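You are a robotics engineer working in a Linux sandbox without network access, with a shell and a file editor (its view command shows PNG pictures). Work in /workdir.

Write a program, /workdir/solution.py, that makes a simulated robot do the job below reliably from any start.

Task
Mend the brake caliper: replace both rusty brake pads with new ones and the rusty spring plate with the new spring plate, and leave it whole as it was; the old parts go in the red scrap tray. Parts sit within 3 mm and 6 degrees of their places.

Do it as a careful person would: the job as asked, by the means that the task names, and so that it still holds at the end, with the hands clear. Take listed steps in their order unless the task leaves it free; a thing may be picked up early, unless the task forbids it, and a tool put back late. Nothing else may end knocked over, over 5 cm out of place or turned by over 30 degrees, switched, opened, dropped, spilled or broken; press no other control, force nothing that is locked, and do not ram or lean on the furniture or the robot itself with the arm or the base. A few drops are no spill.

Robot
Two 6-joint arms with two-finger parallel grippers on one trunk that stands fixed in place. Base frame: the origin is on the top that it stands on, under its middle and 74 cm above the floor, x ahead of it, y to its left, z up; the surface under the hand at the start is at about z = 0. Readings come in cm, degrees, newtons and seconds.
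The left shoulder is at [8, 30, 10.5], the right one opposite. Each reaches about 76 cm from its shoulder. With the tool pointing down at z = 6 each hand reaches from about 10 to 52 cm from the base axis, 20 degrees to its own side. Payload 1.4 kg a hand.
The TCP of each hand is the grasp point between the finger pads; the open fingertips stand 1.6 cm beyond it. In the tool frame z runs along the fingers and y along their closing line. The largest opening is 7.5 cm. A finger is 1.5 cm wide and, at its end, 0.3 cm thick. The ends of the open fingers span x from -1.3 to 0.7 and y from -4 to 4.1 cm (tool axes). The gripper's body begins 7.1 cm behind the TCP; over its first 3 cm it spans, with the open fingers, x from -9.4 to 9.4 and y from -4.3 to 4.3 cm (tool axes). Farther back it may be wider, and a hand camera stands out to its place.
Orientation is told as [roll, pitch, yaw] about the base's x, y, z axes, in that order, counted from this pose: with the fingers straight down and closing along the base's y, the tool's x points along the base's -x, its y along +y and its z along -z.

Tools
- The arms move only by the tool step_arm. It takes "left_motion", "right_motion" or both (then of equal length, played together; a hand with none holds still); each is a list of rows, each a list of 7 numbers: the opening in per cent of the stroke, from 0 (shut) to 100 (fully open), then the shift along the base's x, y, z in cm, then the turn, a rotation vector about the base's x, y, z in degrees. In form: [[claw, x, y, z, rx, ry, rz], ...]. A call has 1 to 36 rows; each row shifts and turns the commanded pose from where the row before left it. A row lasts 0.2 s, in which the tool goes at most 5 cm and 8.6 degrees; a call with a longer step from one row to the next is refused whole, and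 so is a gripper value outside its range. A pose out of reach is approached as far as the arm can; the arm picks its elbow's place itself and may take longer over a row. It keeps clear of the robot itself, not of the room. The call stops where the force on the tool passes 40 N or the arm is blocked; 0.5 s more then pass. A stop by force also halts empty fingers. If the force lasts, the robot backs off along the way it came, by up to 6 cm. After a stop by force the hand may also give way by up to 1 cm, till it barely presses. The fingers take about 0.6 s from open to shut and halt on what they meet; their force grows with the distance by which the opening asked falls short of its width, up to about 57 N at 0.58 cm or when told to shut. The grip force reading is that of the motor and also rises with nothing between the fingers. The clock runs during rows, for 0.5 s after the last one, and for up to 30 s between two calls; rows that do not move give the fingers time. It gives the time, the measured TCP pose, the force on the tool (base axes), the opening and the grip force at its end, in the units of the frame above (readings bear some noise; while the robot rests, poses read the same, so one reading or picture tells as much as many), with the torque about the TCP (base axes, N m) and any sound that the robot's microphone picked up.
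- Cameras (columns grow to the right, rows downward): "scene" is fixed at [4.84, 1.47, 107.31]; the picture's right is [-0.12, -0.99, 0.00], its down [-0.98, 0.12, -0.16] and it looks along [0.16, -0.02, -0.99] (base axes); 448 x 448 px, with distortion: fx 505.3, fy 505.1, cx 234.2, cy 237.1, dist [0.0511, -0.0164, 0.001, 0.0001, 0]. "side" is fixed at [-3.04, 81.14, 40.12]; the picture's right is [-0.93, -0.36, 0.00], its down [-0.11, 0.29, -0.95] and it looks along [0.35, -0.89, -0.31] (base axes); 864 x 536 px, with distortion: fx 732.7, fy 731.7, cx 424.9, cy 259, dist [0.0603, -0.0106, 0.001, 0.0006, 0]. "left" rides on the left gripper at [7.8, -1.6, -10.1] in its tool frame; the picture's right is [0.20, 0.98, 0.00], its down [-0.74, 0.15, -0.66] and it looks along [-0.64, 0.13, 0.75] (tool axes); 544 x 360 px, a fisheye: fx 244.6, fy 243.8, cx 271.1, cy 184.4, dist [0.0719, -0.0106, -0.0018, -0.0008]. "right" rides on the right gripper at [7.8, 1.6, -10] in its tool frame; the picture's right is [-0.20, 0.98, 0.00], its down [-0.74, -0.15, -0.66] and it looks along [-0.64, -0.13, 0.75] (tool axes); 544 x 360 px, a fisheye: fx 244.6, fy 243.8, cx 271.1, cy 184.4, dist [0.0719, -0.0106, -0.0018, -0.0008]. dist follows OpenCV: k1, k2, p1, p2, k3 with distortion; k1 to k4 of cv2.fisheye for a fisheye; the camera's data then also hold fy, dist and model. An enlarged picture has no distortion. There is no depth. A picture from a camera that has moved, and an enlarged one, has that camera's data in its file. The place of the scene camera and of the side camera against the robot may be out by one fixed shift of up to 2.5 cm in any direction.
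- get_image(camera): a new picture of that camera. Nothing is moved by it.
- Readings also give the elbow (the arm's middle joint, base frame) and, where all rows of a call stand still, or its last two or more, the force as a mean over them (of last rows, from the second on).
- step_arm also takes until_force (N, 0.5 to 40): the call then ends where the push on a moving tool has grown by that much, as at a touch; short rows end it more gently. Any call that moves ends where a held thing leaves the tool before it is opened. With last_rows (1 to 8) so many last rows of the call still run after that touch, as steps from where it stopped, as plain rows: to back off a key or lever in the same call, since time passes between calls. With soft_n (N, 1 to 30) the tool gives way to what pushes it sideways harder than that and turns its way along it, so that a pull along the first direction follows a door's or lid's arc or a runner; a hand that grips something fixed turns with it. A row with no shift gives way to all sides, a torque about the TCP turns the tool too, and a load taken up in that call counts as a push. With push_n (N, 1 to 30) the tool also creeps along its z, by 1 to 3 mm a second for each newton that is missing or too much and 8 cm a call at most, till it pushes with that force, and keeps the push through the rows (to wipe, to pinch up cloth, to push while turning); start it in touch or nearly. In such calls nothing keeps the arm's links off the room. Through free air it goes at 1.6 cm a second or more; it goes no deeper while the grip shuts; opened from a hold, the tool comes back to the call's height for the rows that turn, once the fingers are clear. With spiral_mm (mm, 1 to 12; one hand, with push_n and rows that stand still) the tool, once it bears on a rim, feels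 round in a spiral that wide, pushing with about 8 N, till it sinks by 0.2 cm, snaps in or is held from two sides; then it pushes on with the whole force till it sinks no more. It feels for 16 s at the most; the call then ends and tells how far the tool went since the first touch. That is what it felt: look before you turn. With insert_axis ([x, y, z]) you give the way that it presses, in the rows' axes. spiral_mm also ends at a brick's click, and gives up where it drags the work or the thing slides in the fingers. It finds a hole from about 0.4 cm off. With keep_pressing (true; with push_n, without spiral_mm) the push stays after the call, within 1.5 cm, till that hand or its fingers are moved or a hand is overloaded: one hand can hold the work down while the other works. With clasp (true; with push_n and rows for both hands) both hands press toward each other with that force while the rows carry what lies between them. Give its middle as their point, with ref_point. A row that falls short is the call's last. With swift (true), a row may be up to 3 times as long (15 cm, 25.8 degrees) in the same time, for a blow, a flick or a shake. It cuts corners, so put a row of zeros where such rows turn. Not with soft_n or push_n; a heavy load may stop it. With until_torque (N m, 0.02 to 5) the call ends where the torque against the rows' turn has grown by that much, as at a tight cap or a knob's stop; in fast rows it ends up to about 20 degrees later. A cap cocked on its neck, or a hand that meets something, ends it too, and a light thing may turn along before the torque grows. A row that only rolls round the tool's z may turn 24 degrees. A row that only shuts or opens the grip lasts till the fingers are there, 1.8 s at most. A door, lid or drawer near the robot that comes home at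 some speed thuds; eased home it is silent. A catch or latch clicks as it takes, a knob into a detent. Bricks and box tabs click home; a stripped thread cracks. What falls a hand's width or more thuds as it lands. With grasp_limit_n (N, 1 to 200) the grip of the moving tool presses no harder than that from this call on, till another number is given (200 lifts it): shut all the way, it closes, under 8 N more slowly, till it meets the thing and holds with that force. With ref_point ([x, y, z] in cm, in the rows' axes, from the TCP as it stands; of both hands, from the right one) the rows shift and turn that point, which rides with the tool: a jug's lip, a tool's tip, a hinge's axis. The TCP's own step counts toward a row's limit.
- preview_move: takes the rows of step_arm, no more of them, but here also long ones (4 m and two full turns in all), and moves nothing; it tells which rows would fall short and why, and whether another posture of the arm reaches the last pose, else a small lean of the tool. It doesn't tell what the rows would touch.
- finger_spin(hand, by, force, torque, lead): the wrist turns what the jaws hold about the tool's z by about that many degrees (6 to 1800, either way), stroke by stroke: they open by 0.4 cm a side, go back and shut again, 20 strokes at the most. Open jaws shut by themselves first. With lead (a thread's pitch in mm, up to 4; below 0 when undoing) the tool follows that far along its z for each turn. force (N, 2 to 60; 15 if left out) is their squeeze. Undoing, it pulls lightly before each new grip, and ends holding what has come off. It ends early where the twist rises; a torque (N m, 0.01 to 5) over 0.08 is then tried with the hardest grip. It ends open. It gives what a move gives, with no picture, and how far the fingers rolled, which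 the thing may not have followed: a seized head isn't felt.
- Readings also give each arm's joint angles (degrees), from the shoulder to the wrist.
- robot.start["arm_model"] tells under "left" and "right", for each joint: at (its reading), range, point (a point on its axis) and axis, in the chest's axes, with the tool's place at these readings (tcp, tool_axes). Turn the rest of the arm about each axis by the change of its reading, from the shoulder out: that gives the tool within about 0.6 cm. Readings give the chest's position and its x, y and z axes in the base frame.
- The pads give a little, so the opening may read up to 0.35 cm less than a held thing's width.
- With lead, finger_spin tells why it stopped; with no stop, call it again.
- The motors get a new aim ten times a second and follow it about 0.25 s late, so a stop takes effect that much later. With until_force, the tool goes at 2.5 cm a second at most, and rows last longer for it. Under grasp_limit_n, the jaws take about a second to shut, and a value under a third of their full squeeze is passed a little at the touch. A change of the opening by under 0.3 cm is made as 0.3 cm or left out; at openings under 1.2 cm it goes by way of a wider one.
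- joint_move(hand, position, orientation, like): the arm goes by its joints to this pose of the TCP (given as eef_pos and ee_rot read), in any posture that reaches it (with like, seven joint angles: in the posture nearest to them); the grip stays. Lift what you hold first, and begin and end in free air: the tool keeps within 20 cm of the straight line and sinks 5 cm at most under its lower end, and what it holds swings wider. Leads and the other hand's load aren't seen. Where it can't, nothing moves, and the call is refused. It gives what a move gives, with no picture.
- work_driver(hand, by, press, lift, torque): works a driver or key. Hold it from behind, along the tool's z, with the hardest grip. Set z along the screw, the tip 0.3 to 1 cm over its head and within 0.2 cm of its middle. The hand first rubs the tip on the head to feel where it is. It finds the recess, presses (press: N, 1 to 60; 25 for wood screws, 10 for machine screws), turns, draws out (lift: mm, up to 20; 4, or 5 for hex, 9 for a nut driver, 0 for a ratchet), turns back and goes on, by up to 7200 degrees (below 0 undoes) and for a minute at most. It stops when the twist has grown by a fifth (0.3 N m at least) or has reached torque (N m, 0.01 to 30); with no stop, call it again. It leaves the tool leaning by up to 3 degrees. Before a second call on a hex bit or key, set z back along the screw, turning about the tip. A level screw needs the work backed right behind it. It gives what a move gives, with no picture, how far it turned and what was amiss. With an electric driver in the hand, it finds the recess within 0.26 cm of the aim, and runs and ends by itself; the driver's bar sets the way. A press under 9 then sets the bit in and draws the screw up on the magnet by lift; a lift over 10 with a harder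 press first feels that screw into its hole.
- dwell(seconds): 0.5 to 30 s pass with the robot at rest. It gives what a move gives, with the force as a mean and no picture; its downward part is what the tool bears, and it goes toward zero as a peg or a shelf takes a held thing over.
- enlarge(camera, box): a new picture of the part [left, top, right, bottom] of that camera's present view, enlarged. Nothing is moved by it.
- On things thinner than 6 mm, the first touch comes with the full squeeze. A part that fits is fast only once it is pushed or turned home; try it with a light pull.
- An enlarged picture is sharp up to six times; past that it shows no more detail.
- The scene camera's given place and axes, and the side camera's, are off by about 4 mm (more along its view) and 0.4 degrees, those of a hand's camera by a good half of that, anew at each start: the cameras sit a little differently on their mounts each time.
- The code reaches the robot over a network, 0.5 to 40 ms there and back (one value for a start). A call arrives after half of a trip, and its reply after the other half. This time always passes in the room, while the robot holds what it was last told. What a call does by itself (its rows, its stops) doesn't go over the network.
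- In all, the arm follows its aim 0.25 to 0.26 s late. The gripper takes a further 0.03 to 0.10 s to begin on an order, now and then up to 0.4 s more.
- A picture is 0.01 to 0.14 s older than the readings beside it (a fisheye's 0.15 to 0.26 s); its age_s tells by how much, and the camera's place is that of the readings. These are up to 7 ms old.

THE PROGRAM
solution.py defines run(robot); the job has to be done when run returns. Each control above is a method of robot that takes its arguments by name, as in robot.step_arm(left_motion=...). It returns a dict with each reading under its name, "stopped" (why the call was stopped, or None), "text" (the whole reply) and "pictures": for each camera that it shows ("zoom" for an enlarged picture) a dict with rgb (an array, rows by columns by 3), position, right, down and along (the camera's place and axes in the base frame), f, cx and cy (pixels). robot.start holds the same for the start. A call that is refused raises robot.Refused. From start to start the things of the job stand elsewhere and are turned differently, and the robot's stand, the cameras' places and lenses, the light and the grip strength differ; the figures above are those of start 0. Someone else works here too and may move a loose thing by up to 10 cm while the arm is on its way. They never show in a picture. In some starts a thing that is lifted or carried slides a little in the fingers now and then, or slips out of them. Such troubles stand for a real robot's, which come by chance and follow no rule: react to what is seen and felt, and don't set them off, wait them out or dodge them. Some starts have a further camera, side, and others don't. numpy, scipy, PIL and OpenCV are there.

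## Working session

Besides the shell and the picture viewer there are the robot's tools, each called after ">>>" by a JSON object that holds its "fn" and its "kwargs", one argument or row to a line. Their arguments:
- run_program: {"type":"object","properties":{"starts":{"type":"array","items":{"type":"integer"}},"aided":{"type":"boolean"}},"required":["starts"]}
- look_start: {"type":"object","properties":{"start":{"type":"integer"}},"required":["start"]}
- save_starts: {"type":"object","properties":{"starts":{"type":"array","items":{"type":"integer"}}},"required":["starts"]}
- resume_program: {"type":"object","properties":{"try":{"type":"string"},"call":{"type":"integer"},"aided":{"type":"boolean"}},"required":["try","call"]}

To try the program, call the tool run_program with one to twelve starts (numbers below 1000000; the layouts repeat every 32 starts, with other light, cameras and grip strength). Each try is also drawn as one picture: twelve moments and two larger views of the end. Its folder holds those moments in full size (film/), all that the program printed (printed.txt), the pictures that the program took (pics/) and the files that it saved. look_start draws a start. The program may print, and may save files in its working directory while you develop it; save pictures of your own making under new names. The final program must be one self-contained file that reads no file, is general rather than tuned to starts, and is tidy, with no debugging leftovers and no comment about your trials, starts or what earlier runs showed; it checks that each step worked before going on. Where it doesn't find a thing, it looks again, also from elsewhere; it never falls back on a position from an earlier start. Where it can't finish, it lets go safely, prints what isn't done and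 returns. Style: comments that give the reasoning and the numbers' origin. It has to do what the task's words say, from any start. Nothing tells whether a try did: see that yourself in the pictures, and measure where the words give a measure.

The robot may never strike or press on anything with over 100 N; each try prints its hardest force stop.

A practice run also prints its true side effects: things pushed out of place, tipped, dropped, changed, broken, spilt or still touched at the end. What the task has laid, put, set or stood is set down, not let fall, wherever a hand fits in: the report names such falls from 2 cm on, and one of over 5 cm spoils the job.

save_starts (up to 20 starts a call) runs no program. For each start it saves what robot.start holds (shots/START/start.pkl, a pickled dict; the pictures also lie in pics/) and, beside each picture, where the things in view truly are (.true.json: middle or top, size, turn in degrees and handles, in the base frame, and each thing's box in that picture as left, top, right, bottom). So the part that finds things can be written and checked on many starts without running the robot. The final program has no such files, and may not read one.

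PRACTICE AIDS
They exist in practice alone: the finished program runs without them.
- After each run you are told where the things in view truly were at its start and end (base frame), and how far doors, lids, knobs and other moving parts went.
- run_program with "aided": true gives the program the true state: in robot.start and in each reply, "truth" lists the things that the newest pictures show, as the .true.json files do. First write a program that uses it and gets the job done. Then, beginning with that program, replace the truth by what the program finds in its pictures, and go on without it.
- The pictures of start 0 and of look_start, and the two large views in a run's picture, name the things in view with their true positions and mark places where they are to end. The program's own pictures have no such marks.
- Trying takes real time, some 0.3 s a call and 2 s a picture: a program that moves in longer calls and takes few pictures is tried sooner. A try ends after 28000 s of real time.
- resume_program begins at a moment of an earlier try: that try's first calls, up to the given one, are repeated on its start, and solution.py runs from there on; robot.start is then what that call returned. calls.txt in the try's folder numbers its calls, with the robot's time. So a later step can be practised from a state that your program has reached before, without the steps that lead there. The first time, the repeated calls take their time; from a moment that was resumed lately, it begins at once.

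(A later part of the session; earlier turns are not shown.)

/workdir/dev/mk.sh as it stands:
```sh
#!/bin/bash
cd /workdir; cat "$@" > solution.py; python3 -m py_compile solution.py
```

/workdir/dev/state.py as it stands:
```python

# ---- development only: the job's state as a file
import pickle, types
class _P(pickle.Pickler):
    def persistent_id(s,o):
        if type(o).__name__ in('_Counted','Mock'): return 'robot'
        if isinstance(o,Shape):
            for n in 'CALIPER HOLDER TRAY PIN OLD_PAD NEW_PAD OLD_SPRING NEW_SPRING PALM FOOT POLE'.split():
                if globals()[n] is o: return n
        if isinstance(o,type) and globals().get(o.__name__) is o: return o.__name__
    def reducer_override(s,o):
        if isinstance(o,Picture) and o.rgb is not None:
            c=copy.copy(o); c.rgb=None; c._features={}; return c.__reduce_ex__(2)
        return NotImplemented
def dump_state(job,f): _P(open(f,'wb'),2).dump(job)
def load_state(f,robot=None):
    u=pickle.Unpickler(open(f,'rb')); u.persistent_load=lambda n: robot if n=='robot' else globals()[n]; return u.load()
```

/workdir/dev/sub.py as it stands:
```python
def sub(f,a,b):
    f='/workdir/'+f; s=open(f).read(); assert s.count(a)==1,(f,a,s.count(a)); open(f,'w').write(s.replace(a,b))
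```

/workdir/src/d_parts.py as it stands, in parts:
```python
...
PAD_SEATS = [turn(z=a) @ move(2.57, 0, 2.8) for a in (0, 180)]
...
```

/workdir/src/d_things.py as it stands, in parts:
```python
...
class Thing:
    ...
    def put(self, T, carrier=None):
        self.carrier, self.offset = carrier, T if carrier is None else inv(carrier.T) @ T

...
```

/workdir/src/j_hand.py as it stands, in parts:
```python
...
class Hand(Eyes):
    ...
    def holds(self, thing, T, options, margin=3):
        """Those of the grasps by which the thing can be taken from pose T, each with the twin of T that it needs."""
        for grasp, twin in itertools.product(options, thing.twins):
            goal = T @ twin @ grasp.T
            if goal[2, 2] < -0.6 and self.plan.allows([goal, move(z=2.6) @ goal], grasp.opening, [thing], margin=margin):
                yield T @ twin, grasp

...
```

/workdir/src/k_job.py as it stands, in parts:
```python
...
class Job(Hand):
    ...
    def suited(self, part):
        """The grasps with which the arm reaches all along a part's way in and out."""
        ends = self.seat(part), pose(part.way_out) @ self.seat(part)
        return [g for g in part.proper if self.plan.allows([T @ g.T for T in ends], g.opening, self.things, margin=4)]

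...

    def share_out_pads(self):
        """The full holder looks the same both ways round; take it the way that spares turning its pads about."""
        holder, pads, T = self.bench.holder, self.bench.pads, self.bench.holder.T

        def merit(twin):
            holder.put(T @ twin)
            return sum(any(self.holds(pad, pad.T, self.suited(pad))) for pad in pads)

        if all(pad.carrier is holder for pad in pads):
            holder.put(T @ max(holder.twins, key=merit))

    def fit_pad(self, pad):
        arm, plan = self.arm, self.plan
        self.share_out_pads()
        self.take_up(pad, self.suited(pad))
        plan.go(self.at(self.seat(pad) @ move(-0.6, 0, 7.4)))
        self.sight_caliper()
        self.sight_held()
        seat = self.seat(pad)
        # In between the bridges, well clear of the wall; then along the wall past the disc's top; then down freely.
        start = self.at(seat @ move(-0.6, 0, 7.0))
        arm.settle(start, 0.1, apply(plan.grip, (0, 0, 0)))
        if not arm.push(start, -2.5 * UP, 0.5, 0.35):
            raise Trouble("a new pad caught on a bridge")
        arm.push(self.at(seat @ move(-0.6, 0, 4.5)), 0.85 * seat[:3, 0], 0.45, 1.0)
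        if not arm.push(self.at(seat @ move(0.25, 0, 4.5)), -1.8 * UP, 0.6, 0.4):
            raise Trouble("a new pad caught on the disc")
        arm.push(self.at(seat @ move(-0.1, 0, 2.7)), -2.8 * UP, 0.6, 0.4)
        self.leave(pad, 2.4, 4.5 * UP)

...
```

```bash
cd /workdir && python3 - <<'E'
exec(open('dev/sub.py').read())
s=open('src/k_job.py').read()
a=s.index('    def share_out_pads'); b=s.index('    def fit_pad')
s=s[:a]+'''    def share_out_pads(self):
        """The new pads are alike: take them in the order, and to the seats, that need no change of grasp."""
        holder, pads = self.bench.holder, self.bench.pads

        def arrange(slots, seats):
            for pad, slot, seat in zip(pads, slots, seats):
                pad.carrier, pad.offset, pad.seat = holder, slot, seat

        def merit(plan):
            arrange(*plan)
            direct = 0
            for pad in pads:
                direct += any(self.holds(pad, pad.T, self.suited(pad)))
                pad.put(self.seat(pad), self.caliper)
            return direct

        if all(pad.carrier is holder for pad in pads):
            orders = itertools.permutations([pad.offset for pad in pads]), itertools.permutations(PAD_SEATS)
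            arrange(*max(itertools.product(*orders), key=merit))

'''+s[b:]
open('src/k_job.py','w').write(s)
E
(TW=1 python3 dev/mock.py $(seq 0 15) > /tmp/a.txt &  TW=1 python3 dev/mock.py $(seq 16 31) > /tmp/b.txt; wait; cat /tmp/a.txt /tmp/b.txt | grep 'regrasp\|@\|Gave'); dev/mk.sh src/*.py dev/state.py dev/dbg.py
```

```text
0 7s 269 1214 ['pin[33, 47]', 'pin[20, 54]', 'regrasp new spring plate']
3 5s 267 1079 ['pin[33, -43]', 'pin[23, -54]', 'regrasp new pad']
15 6s 270 1225 ['pin[33, 50]', 'pin[20, 54]', 'regrasp new spring plate']
19 7s 269 1238 ['pin[39, 50]', 'pin[23, 54]', 'regrasp new spring plate']
22 7s 269 1218 ['pin[39, 46]', 'pin[23, 54]', 'regrasp new spring plate']
```

>>> {"fn": "run_program", "kwargs": {
  "starts": [145,150,131,129,136,138,140,142,148,152,155,158]
}}

```text
start 145: the program ran to its end; ended at 517 s after 444 calls; force stops 0; side effects: none; picture: runs/026_start145/film.png
truly, at the start (base frame, cm): new blue brake pad middle [17.2, -16.5, 4.8], turned -77.0 degrees; new blue brake pad middle [15.9, -11.0, 4.8], turned 103.0 degrees; new spring plate middle [14.8, 5.1, 1.7], turned -68.0 degrees; pad pin middle [36.5, -25.6, 8.4], turned -45.0 degrees; pad pin middle [41.8, -20.2, 8.4], turned -45.0 degrees; rusty brake pad middle [39.8, -23.6, 7.2], turned -45.0 degrees; rusty brake pad middle [37.2, -21.0, 7.2], turned 135.0 degrees; rusty spring plate middle [38.5, -22.3, 8.9], turned -45.0 degrees; red scrap tray inside top [63.3, -42.1, 0.4], turned -45.0 degrees; pad paste tub middle [33.2, 31.8, 2.8], turned -57.0 degrees; caliper cleaner aerosol middle [24.7, 41.7, 10.0], turned -37.0 degrees; leaflet middle [52.9, 0.5, 13.3], turned -32.0 degrees; red scrap tray middle [63.3, -42.1, 1.8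], turned -45.0 degrees; pad holder middle [16.6, -13.8, 1.2], turned -77.0 degrees; sleeve case middle [74.6, 46.5, 16.8], turned 140.0 degrees; sleeve case lid middle [73.6, 45.4, 22.3], turned to -0.0 degrees (shut 0.0, open 105.0)
truly, at the end (base frame, cm): new blue brake pad middle [39.7, -23.6, 7.2], turned -45.0 degrees; new blue brake pad middle [37.3, -21.0, 7.2], turned 135.0 degrees; new spring plate middle [38.6, -22.1, 8.9], turned 135.0 degrees; pad pin middle [36.5, -25.6, 8.4], turned 45.0 degrees; pad pin middle [41.8, -20.2, 8.4], turned -135.0 degrees; rusty brake pad middle [71.3, -41.9, 1.2], turned -44.0 degrees; rusty brake pad middle [63.8, -50.1, 1.2], turned 136.0 degrees; rusty spring plate middle [54.3, -40.8, 2.1], turned -44.0 degrees; red scrap tray inside top [63.3, -42.2, 0.4], turned -45.0 degrees; caliper cleaner aerosol middle [24.7, 41.7, 10.0], turned -37.0 degrees; pad paste tub middle [33.2, 31.8, 2.8], turned -57.0 degrees; pad holder middle [16.6, -13.7, 1.2], turned -77.0 degrees
truly, parts that move: sleeve case lid turns from 0 (shut) to 105 (open) degrees: -0 at the start, -0 to -0 on the way, -0 at the end
The caliper is mended, and the old parts are in the tray.

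start 150: the program ran to its end; ended at 555 s after 452 calls; force stops 0; side effects: none; picture: runs/026_start150/film.png
truly, at the start (base frame, cm): new blue brake pad middle [35.9, 22.3, 4.8], turned -71.0 degrees; new blue brake pad middle [34.0, 27.6, 4.8], turned 109.0 degrees; new spring plate middle [21.4, 34.3, 1.7], turned -180.0 degrees; pad pin middle [27.7, 6.1, 8.4], turned -90.0 degrees; pad pin middle [35.3, 6.1, 8.4], turned -90.0 degrees; rusty brake pad middle [31.5, 5.2, 7.2], turned -90.0 degrees; rusty brake pad middle [31.5, 8.8, 7.2], turned 90.0 degrees; rusty spring plate middle [31.5, 7.0, 8.9], turned -90.0 degrees; red scrap tray inside top [35.0, -24.5, 0.4], turned -90.0 degrees; pad holder middle [35.0, 24.9, 1.2], turned -71.0 degrees; red scrap tray middle [35.0, -24.5, 1.8], turned -90.0 degrees; leaflet middle [57.7, 16.2, 13.3], turned -103.0 degrees; caliper brush middle [62.9, -35.5, 1.9], turned -81.0 degrees; caliper cleaner aerosol middle [67.0, 62.0, 10.0], turned -82.0 degrees
truly, at the end (base frame, cm): new blue brake pad middle [31.5, 5.2, 7.2], turned -90.0 degrees; new blue brake pad middle [31.5, 8.8, 7.2], turned 90.0 degrees; new spring plate middle [31.4, 7.1, 8.9], turned 90.0 degrees; pad pin middle [27.7, 6.1, 8.4], turned 0.0 degrees; pad pin middle [35.3, 6.1, 8.4], turned -9.0 degrees; rusty brake pad middle [40.2, -30.0, 1.2], turned -91.0 degrees; rusty brake pad middle [29.8, -30.2, 1.2], turned 89.0 degrees; rusty spring plate middle [29.5, -17.4, 2.1], turned -90.0 degrees; red scrap tray inside top [35.0, -24.5, 0.4], turned -90.0 degrees; red scrap tray middle [35.0, -24.5, 1.8], turned -90.0 degrees; pad holder middle [35.0, 24.9, 1.2], turned -71.0 degrees
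The caliper is mended, and the old parts are in the tray.

start 131: the program ran to its end; ended at 527 s after 455 calls; force stops 0; side effects: none; picture: runs/026_start131/film.png
truly, at the start (base frame, cm): new blue brake pad middle [19.8, -22.5, 4.8], turned -84.0 degrees; new blue brake pad middle [19.3, -16.9, 4.8], turned 96.0 degrees; new spring plate middle [17.9, 0.6, 1.7], turned 151.0 degrees; pad pin middle [36.5, -25.6, 8.4], turned -45.0 degrees; pad pin middle [41.8, -20.2, 8.4], turned -45.0 degrees; rusty brake pad middle [39.8, -23.6, 7.2], turned -45.0 degrees; rusty brake pad middle [37.2, -21.0, 7.2], turned 135.0 degrees; rusty spring plate middle [38.5, -22.3, 8.9], turned -45.0 degrees; red scrap tray inside top [63.3, -42.1, 0.4], turned -45.0 degrees; pad paste tub middle [33.2, 31.8, 2.8], turned -57.0 degrees; caliper cleaner aerosol middle [24.7, 41.7, 10.0], turned -37.0 degrees; pad holder middle [19.6, -19.7, 1.2], turned -84.0 degrees; red scrap tray middle [63.3, -42.1, 1.8], turned -45.0 degrees; leaflet middle [59.7, -0.8, 13.3], turned -48.0 degrees
truly, at the end (base frame, cm): new blue brake pad middle [39.8, -23.6, 7.2], turned -45.0 degrees; new blue brake pad middle [37.3, -21.0, 7.2], turned 135.0 degrees; new spring plate middle [38.6, -22.2, 8.9], turned -45.0 degrees; pad pin middle [36.5, -25.6, 8.4], turned 44.0 degrees; pad pin middle [41.8, -20.2, 8.4], turned -135.0 degrees; rusty brake pad middle [70.8, -42.4, 1.2], turned -47.0 degrees; rusty brake pad middle [63.8, -50.3, 1.2], turned 133.0 degrees; rusty spring plate middle [54.4, -40.7, 2.1], turned -46.0 degrees; red scrap tray inside top [63.3, -42.1, 0.4], turned -45.0 degrees; caliper cleaner aerosol middle [24.7, 41.7, 10.0],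 turned -37.0 degrees; pad paste tub middle [33.2, 31.8, 2.8], turned -57.0 degrees; pad holder middle [19.6, -19.7, 1.2], turned -84.0 degrees
The caliper is mended, and the old parts are in the tray.

start 129: the program ran to its end; ended at 512 s after 426 calls; force stops 0; side effects: none; picture: runs/026_start129/film.png
truly, at the start (base frame, cm): new blue brake pad middle [30.3, 31.2, 4.8], turned -59.0 degrees; new blue brake pad middle [27.5, 36.0, 4.8], turned 121.0 degrees; new spring plate middle [26.6, 52.0, 1.7], turned -5.0 degrees; pad pin middle [27.7, 6.1, 8.4], turned -90.0 degrees; pad pin middle [35.3, 6.1, 8.4], turned -90.0 degrees; rusty brake pad middle [31.5, 5.2, 7.2], turned -90.0 degrees; rusty brake pad middle [31.5, 8.8, 7.2], turned 90.0 degrees; rusty spring plate middle [31.5, 7.0, 8.9], turned -90.0 degrees; red scrap tray inside top [35.0, -24.5, 0.4], turned -90.0 degrees; red scrap tray middle [35.0, -24.5, 1.8], turned -90.0 degrees; pad holder middle [28.9, 33.6, 1.2], turned -59.0 degrees; leaflet middle [55.2, 16.2, 13.3], turned -77.0 degrees; caliper brush middle [62.9, -35.5, 1.9], turned -81.0 degrees; pad paste tub middle [66.0, 49.0, 2.8], turned -102.0 degrees; caliper cleaner aerosol middle [67.0, 62.0, 10.0], turned -82.0 degrees
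truly, at the end (base frame, cm): new blue brake pad middle [31.6, 5.2, 7.2], turned -90.0 degrees; new blue brake pad middle [31.5, 8.8, 7.2], turned 90.0 degrees; new spring plate middle [31.6, 7.1, 8.9], turned -90.0 degrees; pad pin middle [27.7, 6.1, 8.4], turned 178.0 degrees; pad pin middle [35.3, 6.1, 8.4], turned -180.0 degrees; rusty brake pad middle [41.0, -29.9, 1.2], turned -88.0 degrees; rusty brake pad middle [29.8, -30.6, 1.2], turned 92.0 degrees; rusty spring plate middle [29.8, -17.4, 2.1], turned -90.0 degrees; red scrap tray inside top [35.0, -24.5, 0.4], turned -90.0 degrees; pad holder middle [28.9, 33.6, 1.2], turned -59.0 degrees; red scrap tray middle [35.0, -24.5, 1.8], turned -90.0 degrees
The caliper is mended, and the old parts are in the tray.

start 136: the program ran to its end; ended at 537 s after 476 calls; force stops 0; side effects: none; picture: runs/026_start136/film.png
truly, at the start (base frame, cm): new blue brake pad middle [19.8, -8.5, 4.8], turned -58.0 degrees; new blue brake pad middle [16.8, -3.7, 4.8], turned 122.0 degrees; new spring plate middle [11.0, 10.8, 1.7], turned 75.0 degrees; pad pin middle [36.5, -25.6, 8.4], turned -45.0 degrees; pad pin middle [41.8, -20.2, 8.4], turned -45.0 degrees; rusty brake pad middle [39.8, -23.6, 7.2], turned -45.0 degrees; rusty brake pad middle [37.2, -21.0, 7.2], turned 135.0 degrees; rusty spring plate middle [38.5, -22.3, 8.9], turned -45.0 degrees; red scrap tray inside top [63.3, -42.1, 0.4], turned -45.0 degrees; pad paste tub middle [33.2, 31.8, 2.8], turned -57.0 degrees; caliper cleaner aerosol middle [24.7, 41.7, 10.0], turned -37.0 degrees; red scrap tray middle [63.3, -42.1, 1.8], turned -45.0 degrees; leaflet middle [52.5, 4.2, 13.3], turned -46.0 degrees;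 pad holder middle [18.3, -6.1, 1.2], turned -58.0 degrees
truly, at the end (base frame, cm): new blue brake pad middle [39.8, -23.5, 7.2], turned -45.0 degrees; new blue brake pad middle [37.2, -21.1, 7.2], turned 135.0 degrees; new spring plate middle [38.4, -22.3, 8.9], turned -45.0 degrees; pad pin middle [36.5, -25.6, 8.4], turned 45.0 degrees; pad pin middle [41.8, -20.2, 8.4], turned -135.0 degrees; rusty brake pad middle [71.3, -42.0, 1.2], turned -44.0 degrees; rusty brake pad middle [64.0, -49.9, 1.2], turned 136.0 degrees; rusty spring plate middle [54.4, -40.8, 2.1], turned -45.0 degrees; red scrap tray inside top [63.3, -42.1, 0.4], turned -45.0 degrees; caliper cleaner aerosol middle [24.7, 41.7, 10.0], turned -37.0 degrees; pad paste tub middle [33.2, 31.8, 2.8], turned -57.0 degrees
TROUBLE the pin does not sit right @persist,g,fit_pin,leave #434
The caliper is mended, and the old parts are in the tray.

start 138: the program ran to its end; ended at 534 s after 433 calls; force stops 0; side effects: none; picture: runs/026_start138/film.png
truly, at the start (base frame, cm): new blue brake pad middle [27.3, 19.6, 4.8], turned -87.0 degrees; new blue brake pad middle [27.1, 25.2, 4.8], turned 93.0 degrees; new spring plate middle [42.1, 47.3, 1.7], turned 105.0 degrees; pad pin middle [27.7, 6.1, 8.4], turned -90.0 degrees; pad pin middle [35.3, 6.1, 8.4], turned -90.0 degrees; rusty brake pad middle [31.5, 5.2, 7.2], turned -90.0 degrees; rusty brake pad middle [31.5, 8.8, 7.2], turned 90.0 degrees; rusty spring plate middle [31.5, 7.0, 8.9], turned -90.0 degrees; red scrap tray inside top [35.0, -24.5, 0.4], turned -90.0 degrees; red scrap tray middle [35.0, -24.5, 1.8], turned -90.0 degrees; pad holder middle [27.2, 22.4, 1.2], turned -87.0 degrees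; leaflet middle [58.4, 15.1, 13.3], turned -89.0 degrees; caliper brush middle [62.9, -35.5, 1.9], turned -81.0 degrees; pad paste tub middle [66.0, 49.0, 2.8], turned -102.0 degrees; caliper cleaner aerosol middle [67.0, 62.0, 10.0], turned -82.0 degrees
truly, at the end (base frame, cm): new blue brake pad middle [31.5, 5.3, 7.2], turned -90.0 degrees; new blue brake pad middle [31.4, 8.8, 7.2], turned 90.0 degrees; new spring plate middle [31.5, 7.0, 8.9], turned -90.0 degrees; pad pin middle [27.7, 6.0, 8.4], turned -1.0 degrees; pad pin middle [35.3, 6.1, 8.4], turned -179.0 degrees; rusty brake pad middle [40.4, -29.8, 1.2], turned -90.0 degrees; rusty brake pad middle [29.9, -30.4, 1.2], turned 90.0 degrees; rusty spring plate middle [29.3, -17.3, 2.1], turned -75.0 degrees; red scrap tray inside top [35.0, -24.5, 0.4], turned -90.0 degrees; pad holder middle [27.2, 22.4, 1.2], turned -87.0 degrees; red scrap tray middle [35.0, -24.5, 1.8], turned -90.0 degrees
The caliper is mended, and the old parts are in the tray.

start 140: the program ran to its end; ended at 510 s after 437 calls; force stops 0; side effects: none; picture: runs/026_start140/film.png
truly, at the start (base frame, cm): new blue brake pad middle [29.4, -9.9, 4.8], turned -56.0 degrees; new blue brake pad middle [26.3, -5.3, 4.8], turned 124.0 degrees; new spring plate middle [22.3, 5.1, 1.7], turned -110.0 degrees; pad pin middle [36.5, -25.6, 8.4], turned -45.0 degrees; pad pin middle [41.8, -20.2, 8.4], turned -45.0 degrees; rusty brake pad middle [39.8, -23.6, 7.2], turned -45.0 degrees; rusty brake pad middle [37.2, -21.0, 7.2], turned 135.0 degrees; rusty spring plate middle [38.5, -22.3, 8.9], turned -45.0 degrees; red scrap tray inside top [63.3, -42.1, 0.4], turned -45.0 degrees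; pad paste tub middle [33.2, 31.8, 2.8], turned -57.0 degrees; caliper cleaner aerosol middle [24.7, 41.7, 10.0], turned -37.0 degrees; pad holder middle [27.9, -7.6, 1.2], turned -56.0 degrees; red scrap tray middle [63.3, -42.1, 1.8], turned -45.0 degrees; leaflet middle [51.9, 1.5, 13.3], turned -43.0 degrees
truly, at the end (base frame, cm): new blue brake pad middle [39.8, -23.5, 7.2], turned -45.0 degrees; new blue brake pad middle [37.3, -21.0, 7.2], turned 135.0 degrees; new spring plate middle [38.5, -22.2, 8.9], turned 135.0 degrees; pad pin middle [36.5, -25.6, 8.4], turned -135.0 degrees; pad pin middle [41.8, -20.2, 8.4], turned -136.0 degrees; rusty brake pad middle [71.2, -42.2, 1.2], turned -45.0 degrees; rusty brake pad middle [63.8, -49.9, 1.2], turned 135.0 degrees; rusty spring plate middle [54.2, -40.7, 2.1], turned -45.0 degrees; red scrap tray inside top [63.3, -42.1, 0.4], turned -45.0 degrees; caliper cleaner aerosol middle [24.7, 41.7, 10.0], turned -37.0 degrees; pad paste tub middle [33.2, 31.8, 2.8], turned -57.0 degrees
The caliper is mended, and the old parts are in the tray.

start 142: the program ran to its end; ended at 442 s after 356 calls; force stops 0; side effects: none; picture: runs/026_start142/film.png
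truly, at the start (base frame, cm): new blue brake pad middle [41.7, 21.4, 4.8], turned -89.0 degrees; new blue brake pad middle [41.6, 27.0, 4.8], turned 91.0 degrees; new spring plate middle [39.3, 37.1, 1.7], turned -71.0 degrees; pad pin middle [27.7, 6.1, 8.4], turned -90.0 degrees; pad pin middle [35.3, 6.1, 8.4], turned -90.0 degrees; rusty brake pad middle [31.5, 5.2, 7.2], turned -90.0 degrees; rusty brake pad middle [31.5, 8.8, 7.2], turned 90.0 degrees; rusty spring plate middle [31.5, 7.0, 8.9], turned -90.0 degrees; red scrap tray inside top [35.0, -24.5, 0.4], turned -90.0 degrees; pad holder middle [41.7, 24.2, 1.2], turned -89.0 degrees; red scrap tray middle [35.0, -24.5, 1.8], turned -90.0 degrees; caliper brush middle [62.9, -35.5, 1.9], turned -81.0 degrees; pad paste tub middle [66.0, 49.0, 2.8], turned -102.0 degrees; leaflet middle [61.5, 2.5, 13.3], turned -87.0 degrees; caliper cleaner aerosol middle [67.0, 62.0, 10.0], turned -82.0 degrees
truly, at the end (base frame, cm): new blue brake pad middle [41.7, 21.4, 4.8], turned -89.0 degrees; new blue brake pad middle [41.6, 27.0, 4.8], turned 91.0 degrees; new spring plate middle [39.3, 37.1, 1.7], turned -71.0 degrees; pad pin middle [30.4, 47.3, 0.5], turned 124.0 degrees; pad pin middle [18.3, 50.8, 0.5], turned -21.0 degrees; rusty brake pad middle [41.0, -29.6, 1.2], turned -52.0 degrees; rusty brake pad middle [31.5, 8.8, 7.2], turned 90.0 degrees; rusty spring plate middle [29.4, -17.2, 2.1], turned -57.0 degrees; red scrap tray inside top [35.0, -24.5, 0.4], turned -90.0 degrees; red scrap tray middle [35.0, -24.5, 1.8], turned -90.0 degrees; pad holder middle [41.7, 24.2, 1.2], turned -89.0 degrees
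TROUBLE something is in the way @scrap,go,travel,sail #159
TROUBLE something is in the way @scrap,settle,glide,sail #168
TROUBLE the rusty spring plate is not where it was laid @persist,persist,g,scrap #191
TROUBLE the fingers met something at the rusty pad @g,scrap,take_up,close_on #213
TROUBLE the fingers met something at the rusty pad @g,scrap,take_up,close_on #270
TROUBLE the fingers met something at the rusty pad @g,scrap,take_up,close_on #291
TROUBLE the fingers met something at the rusty pad @g,scrap,take_up,close_on #312
TROUBLE the fingers met something at the rusty pad @g,scrap,take_up,close_on #333
TROUBLE the fingers met something at the rusty pad @g,scrap,take_up,close_on #355
Gave up: the fingers met something at the rusty pad. Not done: scrap a rusty pad, fit a new pad, fit a new pad, fit a new spring plate, put back a pin, put back a pin.

start 148: the program ran to its end; ended at 552 s after 490 calls; force stops 0; side effects: none; picture: runs/026_start148/film.png
truly, at the start (base frame, cm): new blue brake pad middle [14.9, -7.2, 4.8], turned -7.0 degrees; new blue brake pad middle [9.4, -6.5, 4.8], turned 173.0 degrees; new spring plate middle [42.9, 3.1, 1.7], turned -113.0 degrees; pad pin middle [29.4, -11.4, 8.4], turned -45.0 degrees; pad pin middle [34.8, -6.1, 8.4], turned -45.0 degrees; rusty brake pad middle [32.8, -9.4, 7.2], turned -45.0 degrees; rusty brake pad middle [30.2, -6.8, 7.2], turned 135.0 degrees; rusty spring plate middle [31.5, -8.1, 8.9], turned -45.0 degrees; red scrap tray inside top [56.2, -27.9, 0.4], turned -45.0 degrees; red scrap tray middle [56.2, -27.9, 1.8], turned -45.0 degrees; pad paste tub middle [26.2, 46.0, 2.8], turned -57.0 degrees; caliper cleaner aerosol middle [17.7, 55.9, 10.0], turned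 -37.0 degrees; leaflet middle [57.0, 10.9, 13.3], turned -43.0 degrees; pad holder middle [12.1, -6.9, 1.2], turned -7.0 degrees
truly, at the end (base frame, cm): new blue brake pad middle [32.7, -9.4, 7.2], turned -45.0 degrees; new blue brake pad middle [30.2, -6.9, 7.2], turned 135.0 degrees; new spring plate middle [31.6, -8.0, 8.9], turned 135.0 degrees; pad pin middle [29.4, -11.4, 8.4], turned -134.0 degrees; pad pin middle [34.8, -6.1, 8.4], turned -129.0 degrees; rusty brake pad middle [64.7, -26.2, 1.2], turned 156.0 degrees; rusty brake pad middle [57.2, -33.8, 1.2], turned 153.0 degrees; rusty spring plate middle [47.4, -30.6, 2.1], turned 45.0 degrees; red scrap tray inside top [56.3, -27.9, 0.4], turned -45.0 degrees; caliper cleaner aerosol middle [17.7, 55.9, 10.0], turned -37.0 degrees; pad paste tub middle [26.2, 46.0, 2.8], turned -57.0 degrees
TROUBLE the new pad does not sit right @persist,g,fit_pad,leave #299
The caliper is mended, and the old parts are in the tray.

start 152: the program ran to its end; ended at 530 s after 443 calls; force stops 0; side effects: none; picture: runs/026_start152/film.png
truly, at the start (base frame, cm): new blue brake pad middle [34.4, 26.4, 4.8], turned -85.0 degrees; new blue brake pad middle [33.9, 32.0, 4.8], turned 95.0 degrees; new spring plate middle [47.3, 37.9, 1.7], turned 96.0 degrees; pad pin middle [27.7, 6.1, 8.4], turned -90.0 degrees; pad pin middle [35.3, 6.1, 8.4], turned -90.0 degrees; rusty brake pad middle [31.5, 5.2, 7.2], turned -90.0 degrees; rusty brake pad middle [31.5, 8.8, 7.2], turned 90.0 degrees; rusty spring plate middle [31.5, 7.0, 8.9], turned -90.0 degrees; red scrap tray inside top [35.0, -24.5, 0.4], turned -90.0 degrees; pad holder middle [34.1, 29.2, 1.2], turned -85.0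 degrees; red scrap tray middle [35.0, -24.5, 1.8], turned -90.0 degrees; caliper brush middle [62.9, -35.5, 1.9], turned -81.0 degrees; leaflet middle [60.3, 9.2, 13.3], turned -85.0 degrees; pad paste tub middle [66.0, 49.0, 2.8], turned -102.0 degrees; caliper cleaner aerosol middle [67.0, 62.0, 10.0], turned -82.0 degrees
truly, at the end (base frame, cm): new blue brake pad middle [31.6, 5.1, 7.2], turned -90.0 degrees; new blue brake pad middle [31.4, 8.8, 7.2], turned 90.0 degrees; new spring plate middle [31.4, 7.0, 8.9], turned 90.0 degrees; pad pin middle [27.7, 6.1, 8.4], turned 180.0 degrees; pad pin middle [35.3, 6.1, 8.4], turned 7.0 degrees; rusty brake pad middle [40.0, -30.0, 1.2], turned 88.0 degrees; rusty brake pad middle [29.9, -30.4, 1.2], turned 88.0 degrees; rusty spring plate middle [28.9, -17.3, 2.1], turned -89.0 degrees; red scrap tray inside top [35.0, -24.5, 0.4], turned -90.0 degrees; pad holder middle [34.1, 29.2, 1.2], turned -85.0 degrees; red scrap tray middle [35.0, -24.5, 1.8], turned -90.0 degrees
The caliper is mended, and the old parts are in the tray.

start 155: the program ran to its end; ended at 398 s after 226 calls; force stops 0; side effects: none; picture: runs/026_start155/film.png
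truly, at the start (base frame, cm): new blue brake pad middle [31.4, 24.0, 4.8], turned -110.0 degrees; new blue brake pad middle [33.4, 29.2, 4.8], turned 70.0 degrees; new spring plate middle [48.5, 40.4, 1.7], turned -116.0 degrees; pad pin middle [27.7, 6.1, 8.4], turned -90.0 degrees; pad pin middle [35.3, 6.1, 8.4], turned -90.0 degrees; rusty brake pad middle [31.5, 5.2, 7.2], turned -90.0 degrees; rusty brake pad middle [31.5, 8.8, 7.2], turned 90.0 degrees; rusty spring plate middle [31.5, 7.0, 8.9], turned -90.0 degrees; red scrap tray inside top [35.0, -24.5, 0.4], turned -90.0 degrees; red scrap tray middle [35.0, -24.5, 1.8], turned -90.0 degrees; pad holder middle [32.4, 26.6, 1.2], turned -110.0 degrees; caliper brush middle [62.9, -35.5, 1.9], turned -81.0 degrees; leaflet middle [61.0, 8.0, 13.3], turned -88.0 degrees; pad paste tub middle [66.0, 49.0, 2.8], turned -102.0 degrees; caliper cleaner aerosol middle [67.0, 62.0, 10.0], turned -82.0 degrees
truly, at the end (base frame, cm): new blue brake pad middle [31.4, 24.0, 4.8], turned -110.0 degrees; new blue brake pad middle [33.4, 29.2, 4.8], turned 70.0 degrees; new spring plate middle [48.5, 40.4, 1.7], turned -116.0 degrees; pad pin middle [30.0, 44.6, 0.5], turned 118.0 degrees; pad pin middle [35.3, 1.2, 8.2], turned 171.0 degrees; rusty brake pad middle [31.5, 5.2, 7.2], turned -90.0 degrees; rusty brake pad middle [31.5, 8.7, 7.2], turned 90.0 degrees; rusty spring plate middle [31.4, 6.9, 8.9], turned -89.0 degrees; red scrap tray inside top [35.0, -24.5, 0.4], turned -90.0 degrees; pad holder middle [32.4, 26.6, 1.2], turned -110.0 degrees; red scrap tray middle [35.0, -24.5, 1.8], turned -90.0 degrees
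TROUBLE the move was stopped: stopped in row 2 (left hand): the held thing left the tool; the commanded pose is now the measured one @sail,play,play,send #122
TROUBLE the hand is caught @g,scrap,take_up,rise #139
TROUBLE the move was stopped: stopped in row 1 (left hand): the held thing left the tool; the commanded pose is now the measured one @rise,play,play,send #145
TROUBLE the rusty spring plate is not where it was laid @persist,persist,g,scrap #157
TROUBLE not found: rusty spring plate @g,relocate,g,seek #225
Gave up: not found: rusty spring plate. Not done: scrap a rusty spring plate, scrap a rusty pad, scrap a rusty pad, fit a new pad, fit a new pad, fit a new spring plate, put back a pin, put back a pin.

start 158: the program ran to its end; ended at 472 s after 298 calls; force stops 0; side effects: none; picture: runs/026_start158/film.png
truly, at the start (base frame, cm): new blue brake pad middle [40.3, 22.8, 4.8], turned -92.0 degrees; new blue brake pad middle [40.5, 28.4, 4.8], turned 88.0 degrees; new spring plate middle [16.5, 21.5, 1.7], turned -143.0 degrees; pad pin middle [27.7, 6.1, 8.4], turned -90.0 degrees; pad pin middle [35.3, 6.1, 8.4], turned -90.0 degrees; rusty brake pad middle [31.5, 5.2, 7.2], turned -90.0 degrees; rusty brake pad middle [31.5, 8.8, 7.2], turned 90.0 degrees; rusty spring plate middle [31.5, 7.0, 8.9], turned -90.0 degrees; red scrap tray inside top [35.0, -24.5, 0.4], turned -90.0 degrees; pad holder middle [40.4, 25.6, 1.2], turned -92.0 degrees; red scrap tray middle [35.0, -24.5, 1.8], turned -90.0 degrees; caliper brush middle [62.9, -35.5, 1.9], turned -81.0 degrees; leaflet middle [60.3, 9.3, 13.3], turned -86.0 degrees; pad paste tub middle [66.0, 49.0, 2.8], turned -102.0 degrees; caliper cleaner aerosol middle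 [67.0, 62.0, 10.0], turned -82.0 degrees
truly, at the end (base frame, cm): new blue brake pad middle [40.9, 23.5, 4.8], turned -97.0 degrees; new blue brake pad middle [33.7, 21.4, 2.7], turned 71.0 degrees; new spring plate middle [16.5, 21.5, 1.7], turned -143.0 degrees; pad pin middle [39.3, 42.0, 0.5], turned 100.0 degrees; pad pin middle [30.3, 36.1, 0.5], turned -67.0 degrees; rusty brake pad middle [40.2, -30.4, 1.2], turned -91.0 degrees; rusty brake pad middle [29.8, -30.7, 1.2], turned 89.0 degrees; rusty spring plate middle [29.4, -17.8, 2.1], turned -89.0 degrees; red scrap tray inside top [35.0, -24.8, 0.4], turned -89.0 degrees; red scrap tray middle [35.0, -24.8, 1.8], turned -89.0 degrees; pad holder middle [41.2, 26.3, 1.2], turned -98.0 degrees
TROUBLE the move was stopped: stopped in row 17 (left hand): the held thing left the tool; the commanded pose is now the measured one @sail,play,play,send #250
TROUBLE not found: new pad @g,relocate,g,seek #297
Gave up: not found: new pad. Not done: fit a new pad, fit a new pad, fit a new spring plate, put back a pin, put back a pin.
```

```bash
cd /workdir && awk '/===== scrap rusty spring/{f=1} f' runs/026_start142/log.txt | head -110 | cut -c1-150
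```

```text
===== scrap rusty spring plate #144 378s
    go        travel T [-0.18  0.14 15.17] e [0.31 0.14 0.05] [-0.4 -0.1 -0.4] f [4. 5. 4.] w 2.86  #145
  f036_CALIPER sight_caliper 0.55 666 [ 0.02 -0.05  0.02 -0.05 -0.    0.04]
    settle    glide  T [-0.55 -0.04 13.19] e [-0.06 -0.04 -0.04] [-0.3  0.4 -0.2] f [5. 6. 3.] w 2.86  #148
    close_on  push   T [-0.44 -0.06 11.95] e [ 0.08 -0.04  0.04] [0. 0. 0.] f [-1. -0.  2.] w 2.86  #149
    close_on  push   T [-0.39 -0.02 10.62] e [ 0.11 -0.02  0.  ] [0.  0.  0.1] f [-0. -0.  2.] w 2.86  #150
    take_up   rise   H [0.07 0.12 7.97] e [ 0.07 -0.02 -0.02] [-0.  -0.1 -0. ] f [-2. -3. -3.] w 1.54  #152
    take_up   rise   H [0.07 0.21 8.84] e [0.06 0.06 0.07] [ 0.1 -0.2  0.1] f [-1. -3. -4.] w 1.54  #153
    take_up   rise   H [0.09 0.22 9.53] e [ 0.07  0.06 -0.03] [ 0.1 -0.2  0. ] f [-2. -3. -3.] w 1.54  #154
    take_up   rise   H [ 0.1   0.18 10.31] e [ 0.09  0.02 -0.03] [ 0.1 -0.2 -0.1] f [-2. -3. -4.] w 1.54  #155
    take_up   rise   H [ 0.16  0.2  11.19] e [0.15 0.05 0.06] [ 0.2 -0.1 -0.1] f [-4. -5. -3.] w 1.54  #156
    take_up   rise   H [ 0.06  0.12 11.76] e [ 0.06 -0.04 -0.15] [ 0.1 -0.  -0. ] f [-2. -2. -4.] w 1.54  #157
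    take_up   rise   H [ 0.22  0.21 12.63] e [ 0.21  0.05 -0.07] [ 0.3 -0.2 -0.2] f [-4. -5. -3.] w 1.54  #158
   >> left hand out of reach, approached as far as the arm can: row 15 (row 15: the arm can't take that pose from this posture; short by 1.1 cm and 0.
    go        travel H [23.76 -2.12 15.29] e [-0.38  0.63 11.35] [  6.1 -11.9   0.2] f [-2. -1.  0.] w 1.54  #159
TROUBLE something is in the way @scrap,go,travel,sail #159
===== withdraw #159 400s
   >> left hand out of reach, approached as far as the arm can: row 1 (row 1: the arm can't take that pose from this posture; short by 2.0 cm and 2.0 
    withdraw  glide  H [23.76 -1.95 16.82] e [-0.11  0.1   1.49] [ 1.  -1.9  0.3] f [-0. -1. -1.] w 1.54  #160
    withdraw  rise   H [22.75 -2.31 17.81] e [-0.95 -0.53  0.51] [-0.9  0.9  0. ] f [4. 2. 1.] w 1.54  #161
    withdraw  rise   H [23.61 -1.59 18.95] e [-0.21  0.07  1.1 ] [ 1.  -1.3  0.2] f [-1. -1.  0.] w 1.54  #162
===== scrap rusty spring plate #162 403s
    go        travel H [23.13 -3.23  4.8 ] e [-0.4  -0.16  1.  ] [ 0.5 -1.3  0.6] f [-9. -6. -2.] w 1.54  #163
  f037_TRAY sight 0.63 604 [-0.89 -1.25  0.41 -0.44  0.13  0.3 ]
  f038_OLD_SPRING sight_held 0.62 757 [ 0.12  0.02 -0.08 -0.25  0.57  0.22]
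    settle    glide  H [23.68 -2.2   2.87] e [-0.73 -0.32  1.23] [ 0.3 -0.6  0.1] f [-11.  -7.  -3.] w 1.54  #167
    settle    glide  H [23.56 -2.42  2.91] e [-0.83 -0.54  1.28] [ 0.3 -0.3 -0.1] f [-11.  -5.  -2.] w 1.54  #168
TROUBLE something is in the way @scrap,settle,glide,sail #168
===== withdraw #168 413s
    withdraw  glide  H [22.82 -2.85  3.84] e [-0.72 -0.43  0.92] [-0.1  0.2 -0.1] f [11.  6.  2.] w 1.54  #169
    withdraw  rise   H [22.29 -3.09  5.29] e [-0.55 -0.24  0.7 ] [ 0.1 -0.3  0. ] f [ 1.  0. -3.] w 1.54  #170
    withdraw  rise   H [22.2  -3.19  6.28] e [-0.65 -0.34  0.94] [ 0.2 -0.4 -0. ] f [-4. -1. -3.] w 1.54  #171
    withdraw  rise   H [22.27 -3.16  7.26] e [-0.61 -0.33  1.16] [ 0.4 -0.9 -0. ] f [-12.  -6.  -4.] w 1.54  #172
    withdraw  rise   H [22.33 -3.11  7.67] e [-0.5  -0.49  0.82] [-0.1 -0.1 -0.2] f [11.  5.  4.] w 1.54  #173
    withdraw  rise   H [22.45 -2.82  8.78] e [-0.43 -0.26  1.17] [ 0.9 -1.  -0. ] f [-11.  -5.  -3.] w 1.54  #174
    withdraw  rise   H [22.34 -2.81  9.17] e [-0.5  -0.42  0.8 ] [-0.2 -0.2 -0.2] f [ 1.  1. -2.] w 1.54  #175
    withdraw  rise   H [22.49 -2.42 10.34] e [-0.39 -0.11  1.2 ] [ 0.9 -0.9  0.1] f [-10.  -4.  -5.] w 1.54  #176
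    withdraw  rise   H [22.26 -2.52 10.74] e [-0.57 -0.38  0.82] [-0.2 -0.1 -0.2] f [7. 3. 2.] w 1.54  #177
===== scrap rusty spring plate #177 422s
    go        travel H [23.99 -2.19  5.59] e [-0.41 -0.3   0.94] [ 0.1 -0.4  0.4] f [9. 5. 1.] w 1.54  #178
  f039_TRAY sight 0.53 682 [-0.28  0.2   0.25  0.08  0.96 -0.17]
  f040_OLD_SPRING sight_held 0.57 759 [ 0.04  0.01 -0.03 -0.01  0.03  0.02]
    settle    glide  H [24.12 -2.43  3.41] e [-0.53 -0.36  1.14] [ 0.  -0.5  0. ] f [-0. -1.  3.] w 1.54  #182
    settle    glide  H [24.32 -2.31  3.55] e [-0.35 -0.25  1.26] [ 0.3 -1.   0. ] f [-3. -2.  1.] w 1.54  #183
    settle    glide  H [24.42 -2.21  3.56] e [-0.26 -0.17  1.27] [ 0.6 -1.1  0.1] f [-9. -5. -1.] w 1.54  #184
    settle    glide  H [24.34 -2.3   3.55] e [-0.32 -0.26  1.26] [ 0.6 -0.8  0.1] f [-8. -4. -3.] w 1.54  #185
    settle    glide  H [24.32 -2.3   3.47] e [-0.34 -0.26  1.19] [ 0.6 -0.7  0. ] f [-8. -6. -1.] w 1.54  #186
    scrap     push   H [24.36 -2.19  3.11] e [-0.3  -0.16  1.33] [ 0.6 -0.7  0.2] f [-1. -1.  2.] w 1.54  #187
    let_go    glide  T [20.75 -2.36 11.73] e [-0.28 -0.13  1.03] [ 0.3 -0.8  0.1] f [ 0. -1. -3.] w 3.54  #189
  f041_OLD_SPRING sight 0.24 136 [-1.9  -0.49  0.02 -0.02  0.01  0.09]
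TROUBLE the rusty spring plate is not where it was laid @persist,persist,g,scrap #191
===== withdraw #191 444s
    withdraw  rise   T [20.37 -2.7  13.33] e [-0.2  -0.24  0.93] [ 0.4 -0.7 -0.1] f [ 0. -0. -3.] w 3.54  #192
    withdraw  rise   T [20.36 -2.69 14.2 ] e [-0.21 -0.23  1.05] [ 0.5 -0.9 -0. ] f [-3. -2. -4.] w 3.54  #193
    withdraw  rise   T [20.36 -2.67 15.  ] e [-0.22 -0.21  1.1 ] [ 0.6 -1.  -0. ] f [-6. -4. -4.] w 3.54  #194
    withdraw  rise   T [20.33 -2.66 15.86] e [-0.25 -0.2   1.21] [ 0.7 -1.1  0. ] f [-8. -5. -4.] w 3.54  #195
    withdraw  rise   T [20.31 -2.67 16.56] e [-0.27 -0.22  1.16] [ 0.7 -1.1  0. ] f [-8. -6. -4.] w 3.54  #196
    withdraw  rise   T [20.34 -2.7  17.34] e [-0.24 -0.24  1.19] [ 0.7 -1.1  0. ] f [-8. -5. -5.] w 3.54  #197
    withdraw  rise   T [20.35 -2.63 18.1 ] e [-0.23 -0.17  1.19] [ 0.7 -1.2  0.1] f [-8. -5. -5.] w 3.54  #198
    withdraw  rise   T [20.34 -2.67 18.89] e [-0.23 -0.21  1.24] [ 0.7 -1.2  0.1] f [-8. -5. -5.] w 3.54  #199
===== relocate rusty spring plate #199 448s
    go        travel T [19.   -4.72 18.11] e [-0.55 -0.19  1.2 ] [ 1.4 -0.1 -0. ] f [-10.  -4.  -7.] w 3.54  #200
  f042_OLD_SPRING sight 0.11 269 [-2.04 -0.55  0.04  0.06 -0.05 -0.44]
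  f043_OLD_SPRING SWEEP hand [ 29.34 -17.77] 0.70 230 [ 29.26 -17.46   0.19] yaw -57 tilt 0 11.6s
  -> [('rusty spring plate', [29.3, -17.5, 0.2], -57)] [[-0.2, -1.0, -1.4], [0.0, -0.7, -1.3]]
===== scrap rusty spring plate #203 464s
===== scrap rusty pad #203 464s
    go        travel T [ 2.08 -0.72 16.61] e [-0.24 -0.17  1.21] [ 0.8  1.  -0.2] f [6. 4. 4.] w 2.44  #204
  f044_CALIPER sight_caliper 0.59 688 [-0.03  0.06  0.02  0.1  -0.02  0.1 ]
    settle    glide  T [ 2.06 -0.73 14.3 ] e [-0.26 -0.18  0.79] [ 0.3  0.7 -0.2] f [7. 4. 3.] w 2.44  #207
    settle    glide  T [ 2.14 -0.59 14.07] e [-0.18 -0.04  0.57] [ 0.3  0.6 -0. ] f [-3. -3. -0.] w 2.44  #208
    settle    glide  T [ 1.9  -0.82 13.75] e [-0.42 -0.27  0.24] [-0.2  1.   0. ] f [6. 4. 3.] w 2.44  #209
    settle    glide  T [ 1.9 -0.8 13.7] e [-0.42 -0.25  0.19] [-0.3  1.   0. ] f [-3. -3. -3.] w 2.44  #210
    settle    glide  T [ 1.92 -0.8  13.71] e [-0.4  -0.25  0.2 ] [-0.3  0.9 -0. ] f [-2. -4. -3.] w 2.44  #211
    close_on  push   T [ 1.7  -1.12 12.59] e [-0.42 -0.45  0.28] [-0.5  0.9  0.1] f [4. 2. 2.] w 2.44  #212
    close_on  push   T [ 1.77 -0.98 11.34] e [-0.55 -0.43  0.44] [-0.6  0.9  0.1] f [ 0. -0.  3.] w 2.44  #213
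TROUBLE the fingers met something at the rusty pad @g,scrap,take_up,close_on #213
===== withdraw #213 479s
    withdraw  rise   T [ 1.44 -1.22 12.31] e [-0.33 -0.25  0.22] [-0.2  0.4  0. ] f [ 1. -0. -4.] w 2.44  #214
    withdraw  rise   T [ 1.45 -1.32 13.25] e [-0.32 -0.34  0.41] [-0.3  0.5 -0. ] f [-4. -4. -3.] w 2.44  #215
    withdraw  rise   T [ 1.37 -1.3  13.92] e [-0.39 -0.32  0.33] [-0.4  0.6  0. ] f [-6. -3. -3.] w 2.44  #216
    withdraw  rise   T [ 1.44 -1.36 14.73] e [-0.33 -0.38  0.39] [-0.4  0.6 -0.1] f [-4. -4. -3.] w 2.44  #217
    withdraw  rise   T [ 1.42 -1.26 15.41] e [-0.34 -0.28  0.32] [-0.4  0.6  0.1] f [-5. -3. -3.] w 2.44  #218
    withdraw  rise   T [ 1.46 -1.28 16.17] e [-0.31 -0.3   0.33] [-0.4  0.6  0.1] f [-5. -5. -5.] w 2.44  #219
    withdraw  rise   T [ 1.47 -1.23 16.91] e [-0.3  -0.25  0.32] [-0.4  0.6  0.1] f [-5. -4. -4.] w 2.44  #220
    withdraw  rise   T [ 1.55 -1.23 17.66] e [-0.22 -0.25  0.33] [-0.4  0.6  0.1] f [-6. -6. -4.] w 2.44  #221
===== relocate rusty pad #221 484s
    go        travel T [-2.48 -4.13 17.31] e [-0.35 -0.14  0.41] [ 0.2 -0.3  0.3] f [5. 3. 3.] w 2.44  #222
  f045_OLD_PAD sight 0.61 585 [ 0.05 -0.05 -0.02 -0.11 -0.03 -0.03]
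  f046_OLD_PAD sight_lodged 0.59 422 [-0.04 -0.06 -0.06 -0.34  0.87 -0.05]
  -> [('rusty pad', [31.3, 4.3, 2.7], -90)] [[-0.2, -1.0, -1.4], [0.0, -0.7, -1.3]]
===== scrap rusty pad #225 488s
    go        travel T [ 2.   -0.84 15.69] e [-0.4  -0.28  0.35] [-0.1  1.2 -0. ] f [-6. -3. -5.] w 2.44  #226
  f047_CALIPER sight_caliper 0.59 657 [-0.    0.   -0.02  0.03  0.03 -0.  ]
    settle    glide  T [ 1.85 -0.89 13.79] e [-0.55 -0.33  0.34] [-0.5  1.3  0.1] f [6. 4. 3.] w 2.44  #229
    settle    glide  T [ 2.01 -0.78 13.64] e [-0.4  -0.22  0.19] [-0.2  0.9  0.1] f [5. 3. 2.] w 2.44  #230
    settle    glide  T [ 2.07 -0.7  13.73] e [-0.34 -0.14  0.28] [-0.1  0.7  0.1] f [ 1. -0. -0.] w 2.44  #231
    settle    glide  T [ 2.07 -0.7  13.72] e [-0.34 -0.14  0.27] [-0.1  0.7  0.2] f [1. 0. 1.] w 2.44  #232
    settle    glide  T [ 2.07 -0.7  13.72] e [-0.34 -0.14  0.27] [-0.1  0.7  0.2] f [1. 0. 1.] w 2.44  #233
    close_on  push   T [ 1.68 -1.12 12.51] e [-0.56 -0.48  0.23] [-0.8  1.   0. ] f [4. 4. 2.] w 2.44  #234
    close_on  push   T [ 1.67 -1.15 11.1 ] e [-0.74 -0.59  0.26] [-0.8  1.1  0.1] f [-1.  1.  1.] w 2.44  #235
    take_up   rise   H [ 2.29 -0.18  3.7 ] e [-0.16 -0.1   0.22] [-0.1  0.   0.2] f [ 4.  2. -5.] w 0.48  #237
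    take_up   rise   H [ 2.33 -0.21  4.34] e [-0.15 -0.16  0.12] [ 0.1 -0.2  0.1] f [ 0. -1. -6.] w 0.48  #238
    take_up   rise   H [ 2.38 -0.28  5.17] e [-0.11 -0.23  0.21] [ 0.  -0.2 -0. ] f [-2. -1. -7.] w 0.48  #239
    take_up   rise   H [ 2.35 -0.23  6.11] e [-0.15 -0.19  0.41] [ 0.1 -0.4  0.1] f [-4. -4. -7.] w 0.48  #240
    take_up   rise   H [ 1.92 -0.25  6.87] e [-0.44 -0.2   0.43] [ 0.1  0.6 -0. ] f [-5. -4. -8.] w 0.48  #241
    take_up   rise   H [ 1.88 -0.23  7.55] e [-0.43 -0.16  0.38] [-0.1  0.9  0.1] f [-7. -5. -8.] w 0.48  #242
    take_up   rise   H [ 2.01 -0.21  8.23] e [-0.36 -0.13  0.31] [-0.1  0.6  0.1] f [-3. -3. -7.] w 0.48  #243
    take_up   rise   H [ 1.94 -0.34  9.03] e [-0.43 -0.25  0.38] [-0.2  0.6 -0. ] f [-7. -3. -8.] w 0.48  #244
    take_up   rise   H [ 1.93 -0.4   9.77] e [-0.41 -0.27  0.38] [-0.5  0.8  0.1] f [-7. -4. -8.] w 0.48  #245
```

```bash
cd /workdir && grep -h 'out of reach' runs/0*/log.txt | grep '>>' | cut -c1-300 | head; grep -c 'out of reach, appr' runs/0[12]*/log.txt | grep -v ':0'; grep -rh "out of reach" runs/00*/printed.txt | cut -c1-500 | head -5; ls runs/026_start142/state*
```

```text
   >> left hand out of reach, approached as far as the arm can: row 15 (row 15: the arm can't take that pose from this posture; short by 1.1 cm and 0.0 degrees)
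   >> left hand out of reach, approached as far as the arm can: row 1 (row 1: the arm can't take that pose from this posture; short by 2.0 cm and 2.0 degrees)
runs/026_start142/log.txt:2
left hand out of reach, approached as far as the arm can: row 1 (row 1: joint 4 at its end (1 is at the shoulder); short by 0.5 cm and 0.0 degrees)
chest axes: [[1.0, 0.0, 0.0], [0.0, 1.0, 0.0], [0.0, 0.0, 1.0]] ['stopped', 'text', 'clock', 'left_eef_pos', 'left_ee_rot', 'left_ft_force', 'left_moment', 'left_finger_gap', 'left_gripper_force', 'left_joint angles', 'left_elbow', 'left hand out of reach, approached as far as the arm can', 'right_eef_pos', 'right_ee_rot', 'right_ft_force', 'right_moment', 'right_finger_gap', 'right_gripper_force', 'right_joint angles', 'right_elbow', "left joints allow a turn about the tool's z of", 'chest posi
left hand out of reach, approached as far as the arm can: row 11 (row 11: joint 4 at its end (1 is at the shoulder); short by 0.2 cm and 3.0 degrees)
runs/026_start142/state_065.pkl
runs/026_start142/state_105.pkl
runs/026_start142/state_144.pkl
runs/026_start142/state_203.pkl
runs/026_start142/state_260.pkl
```

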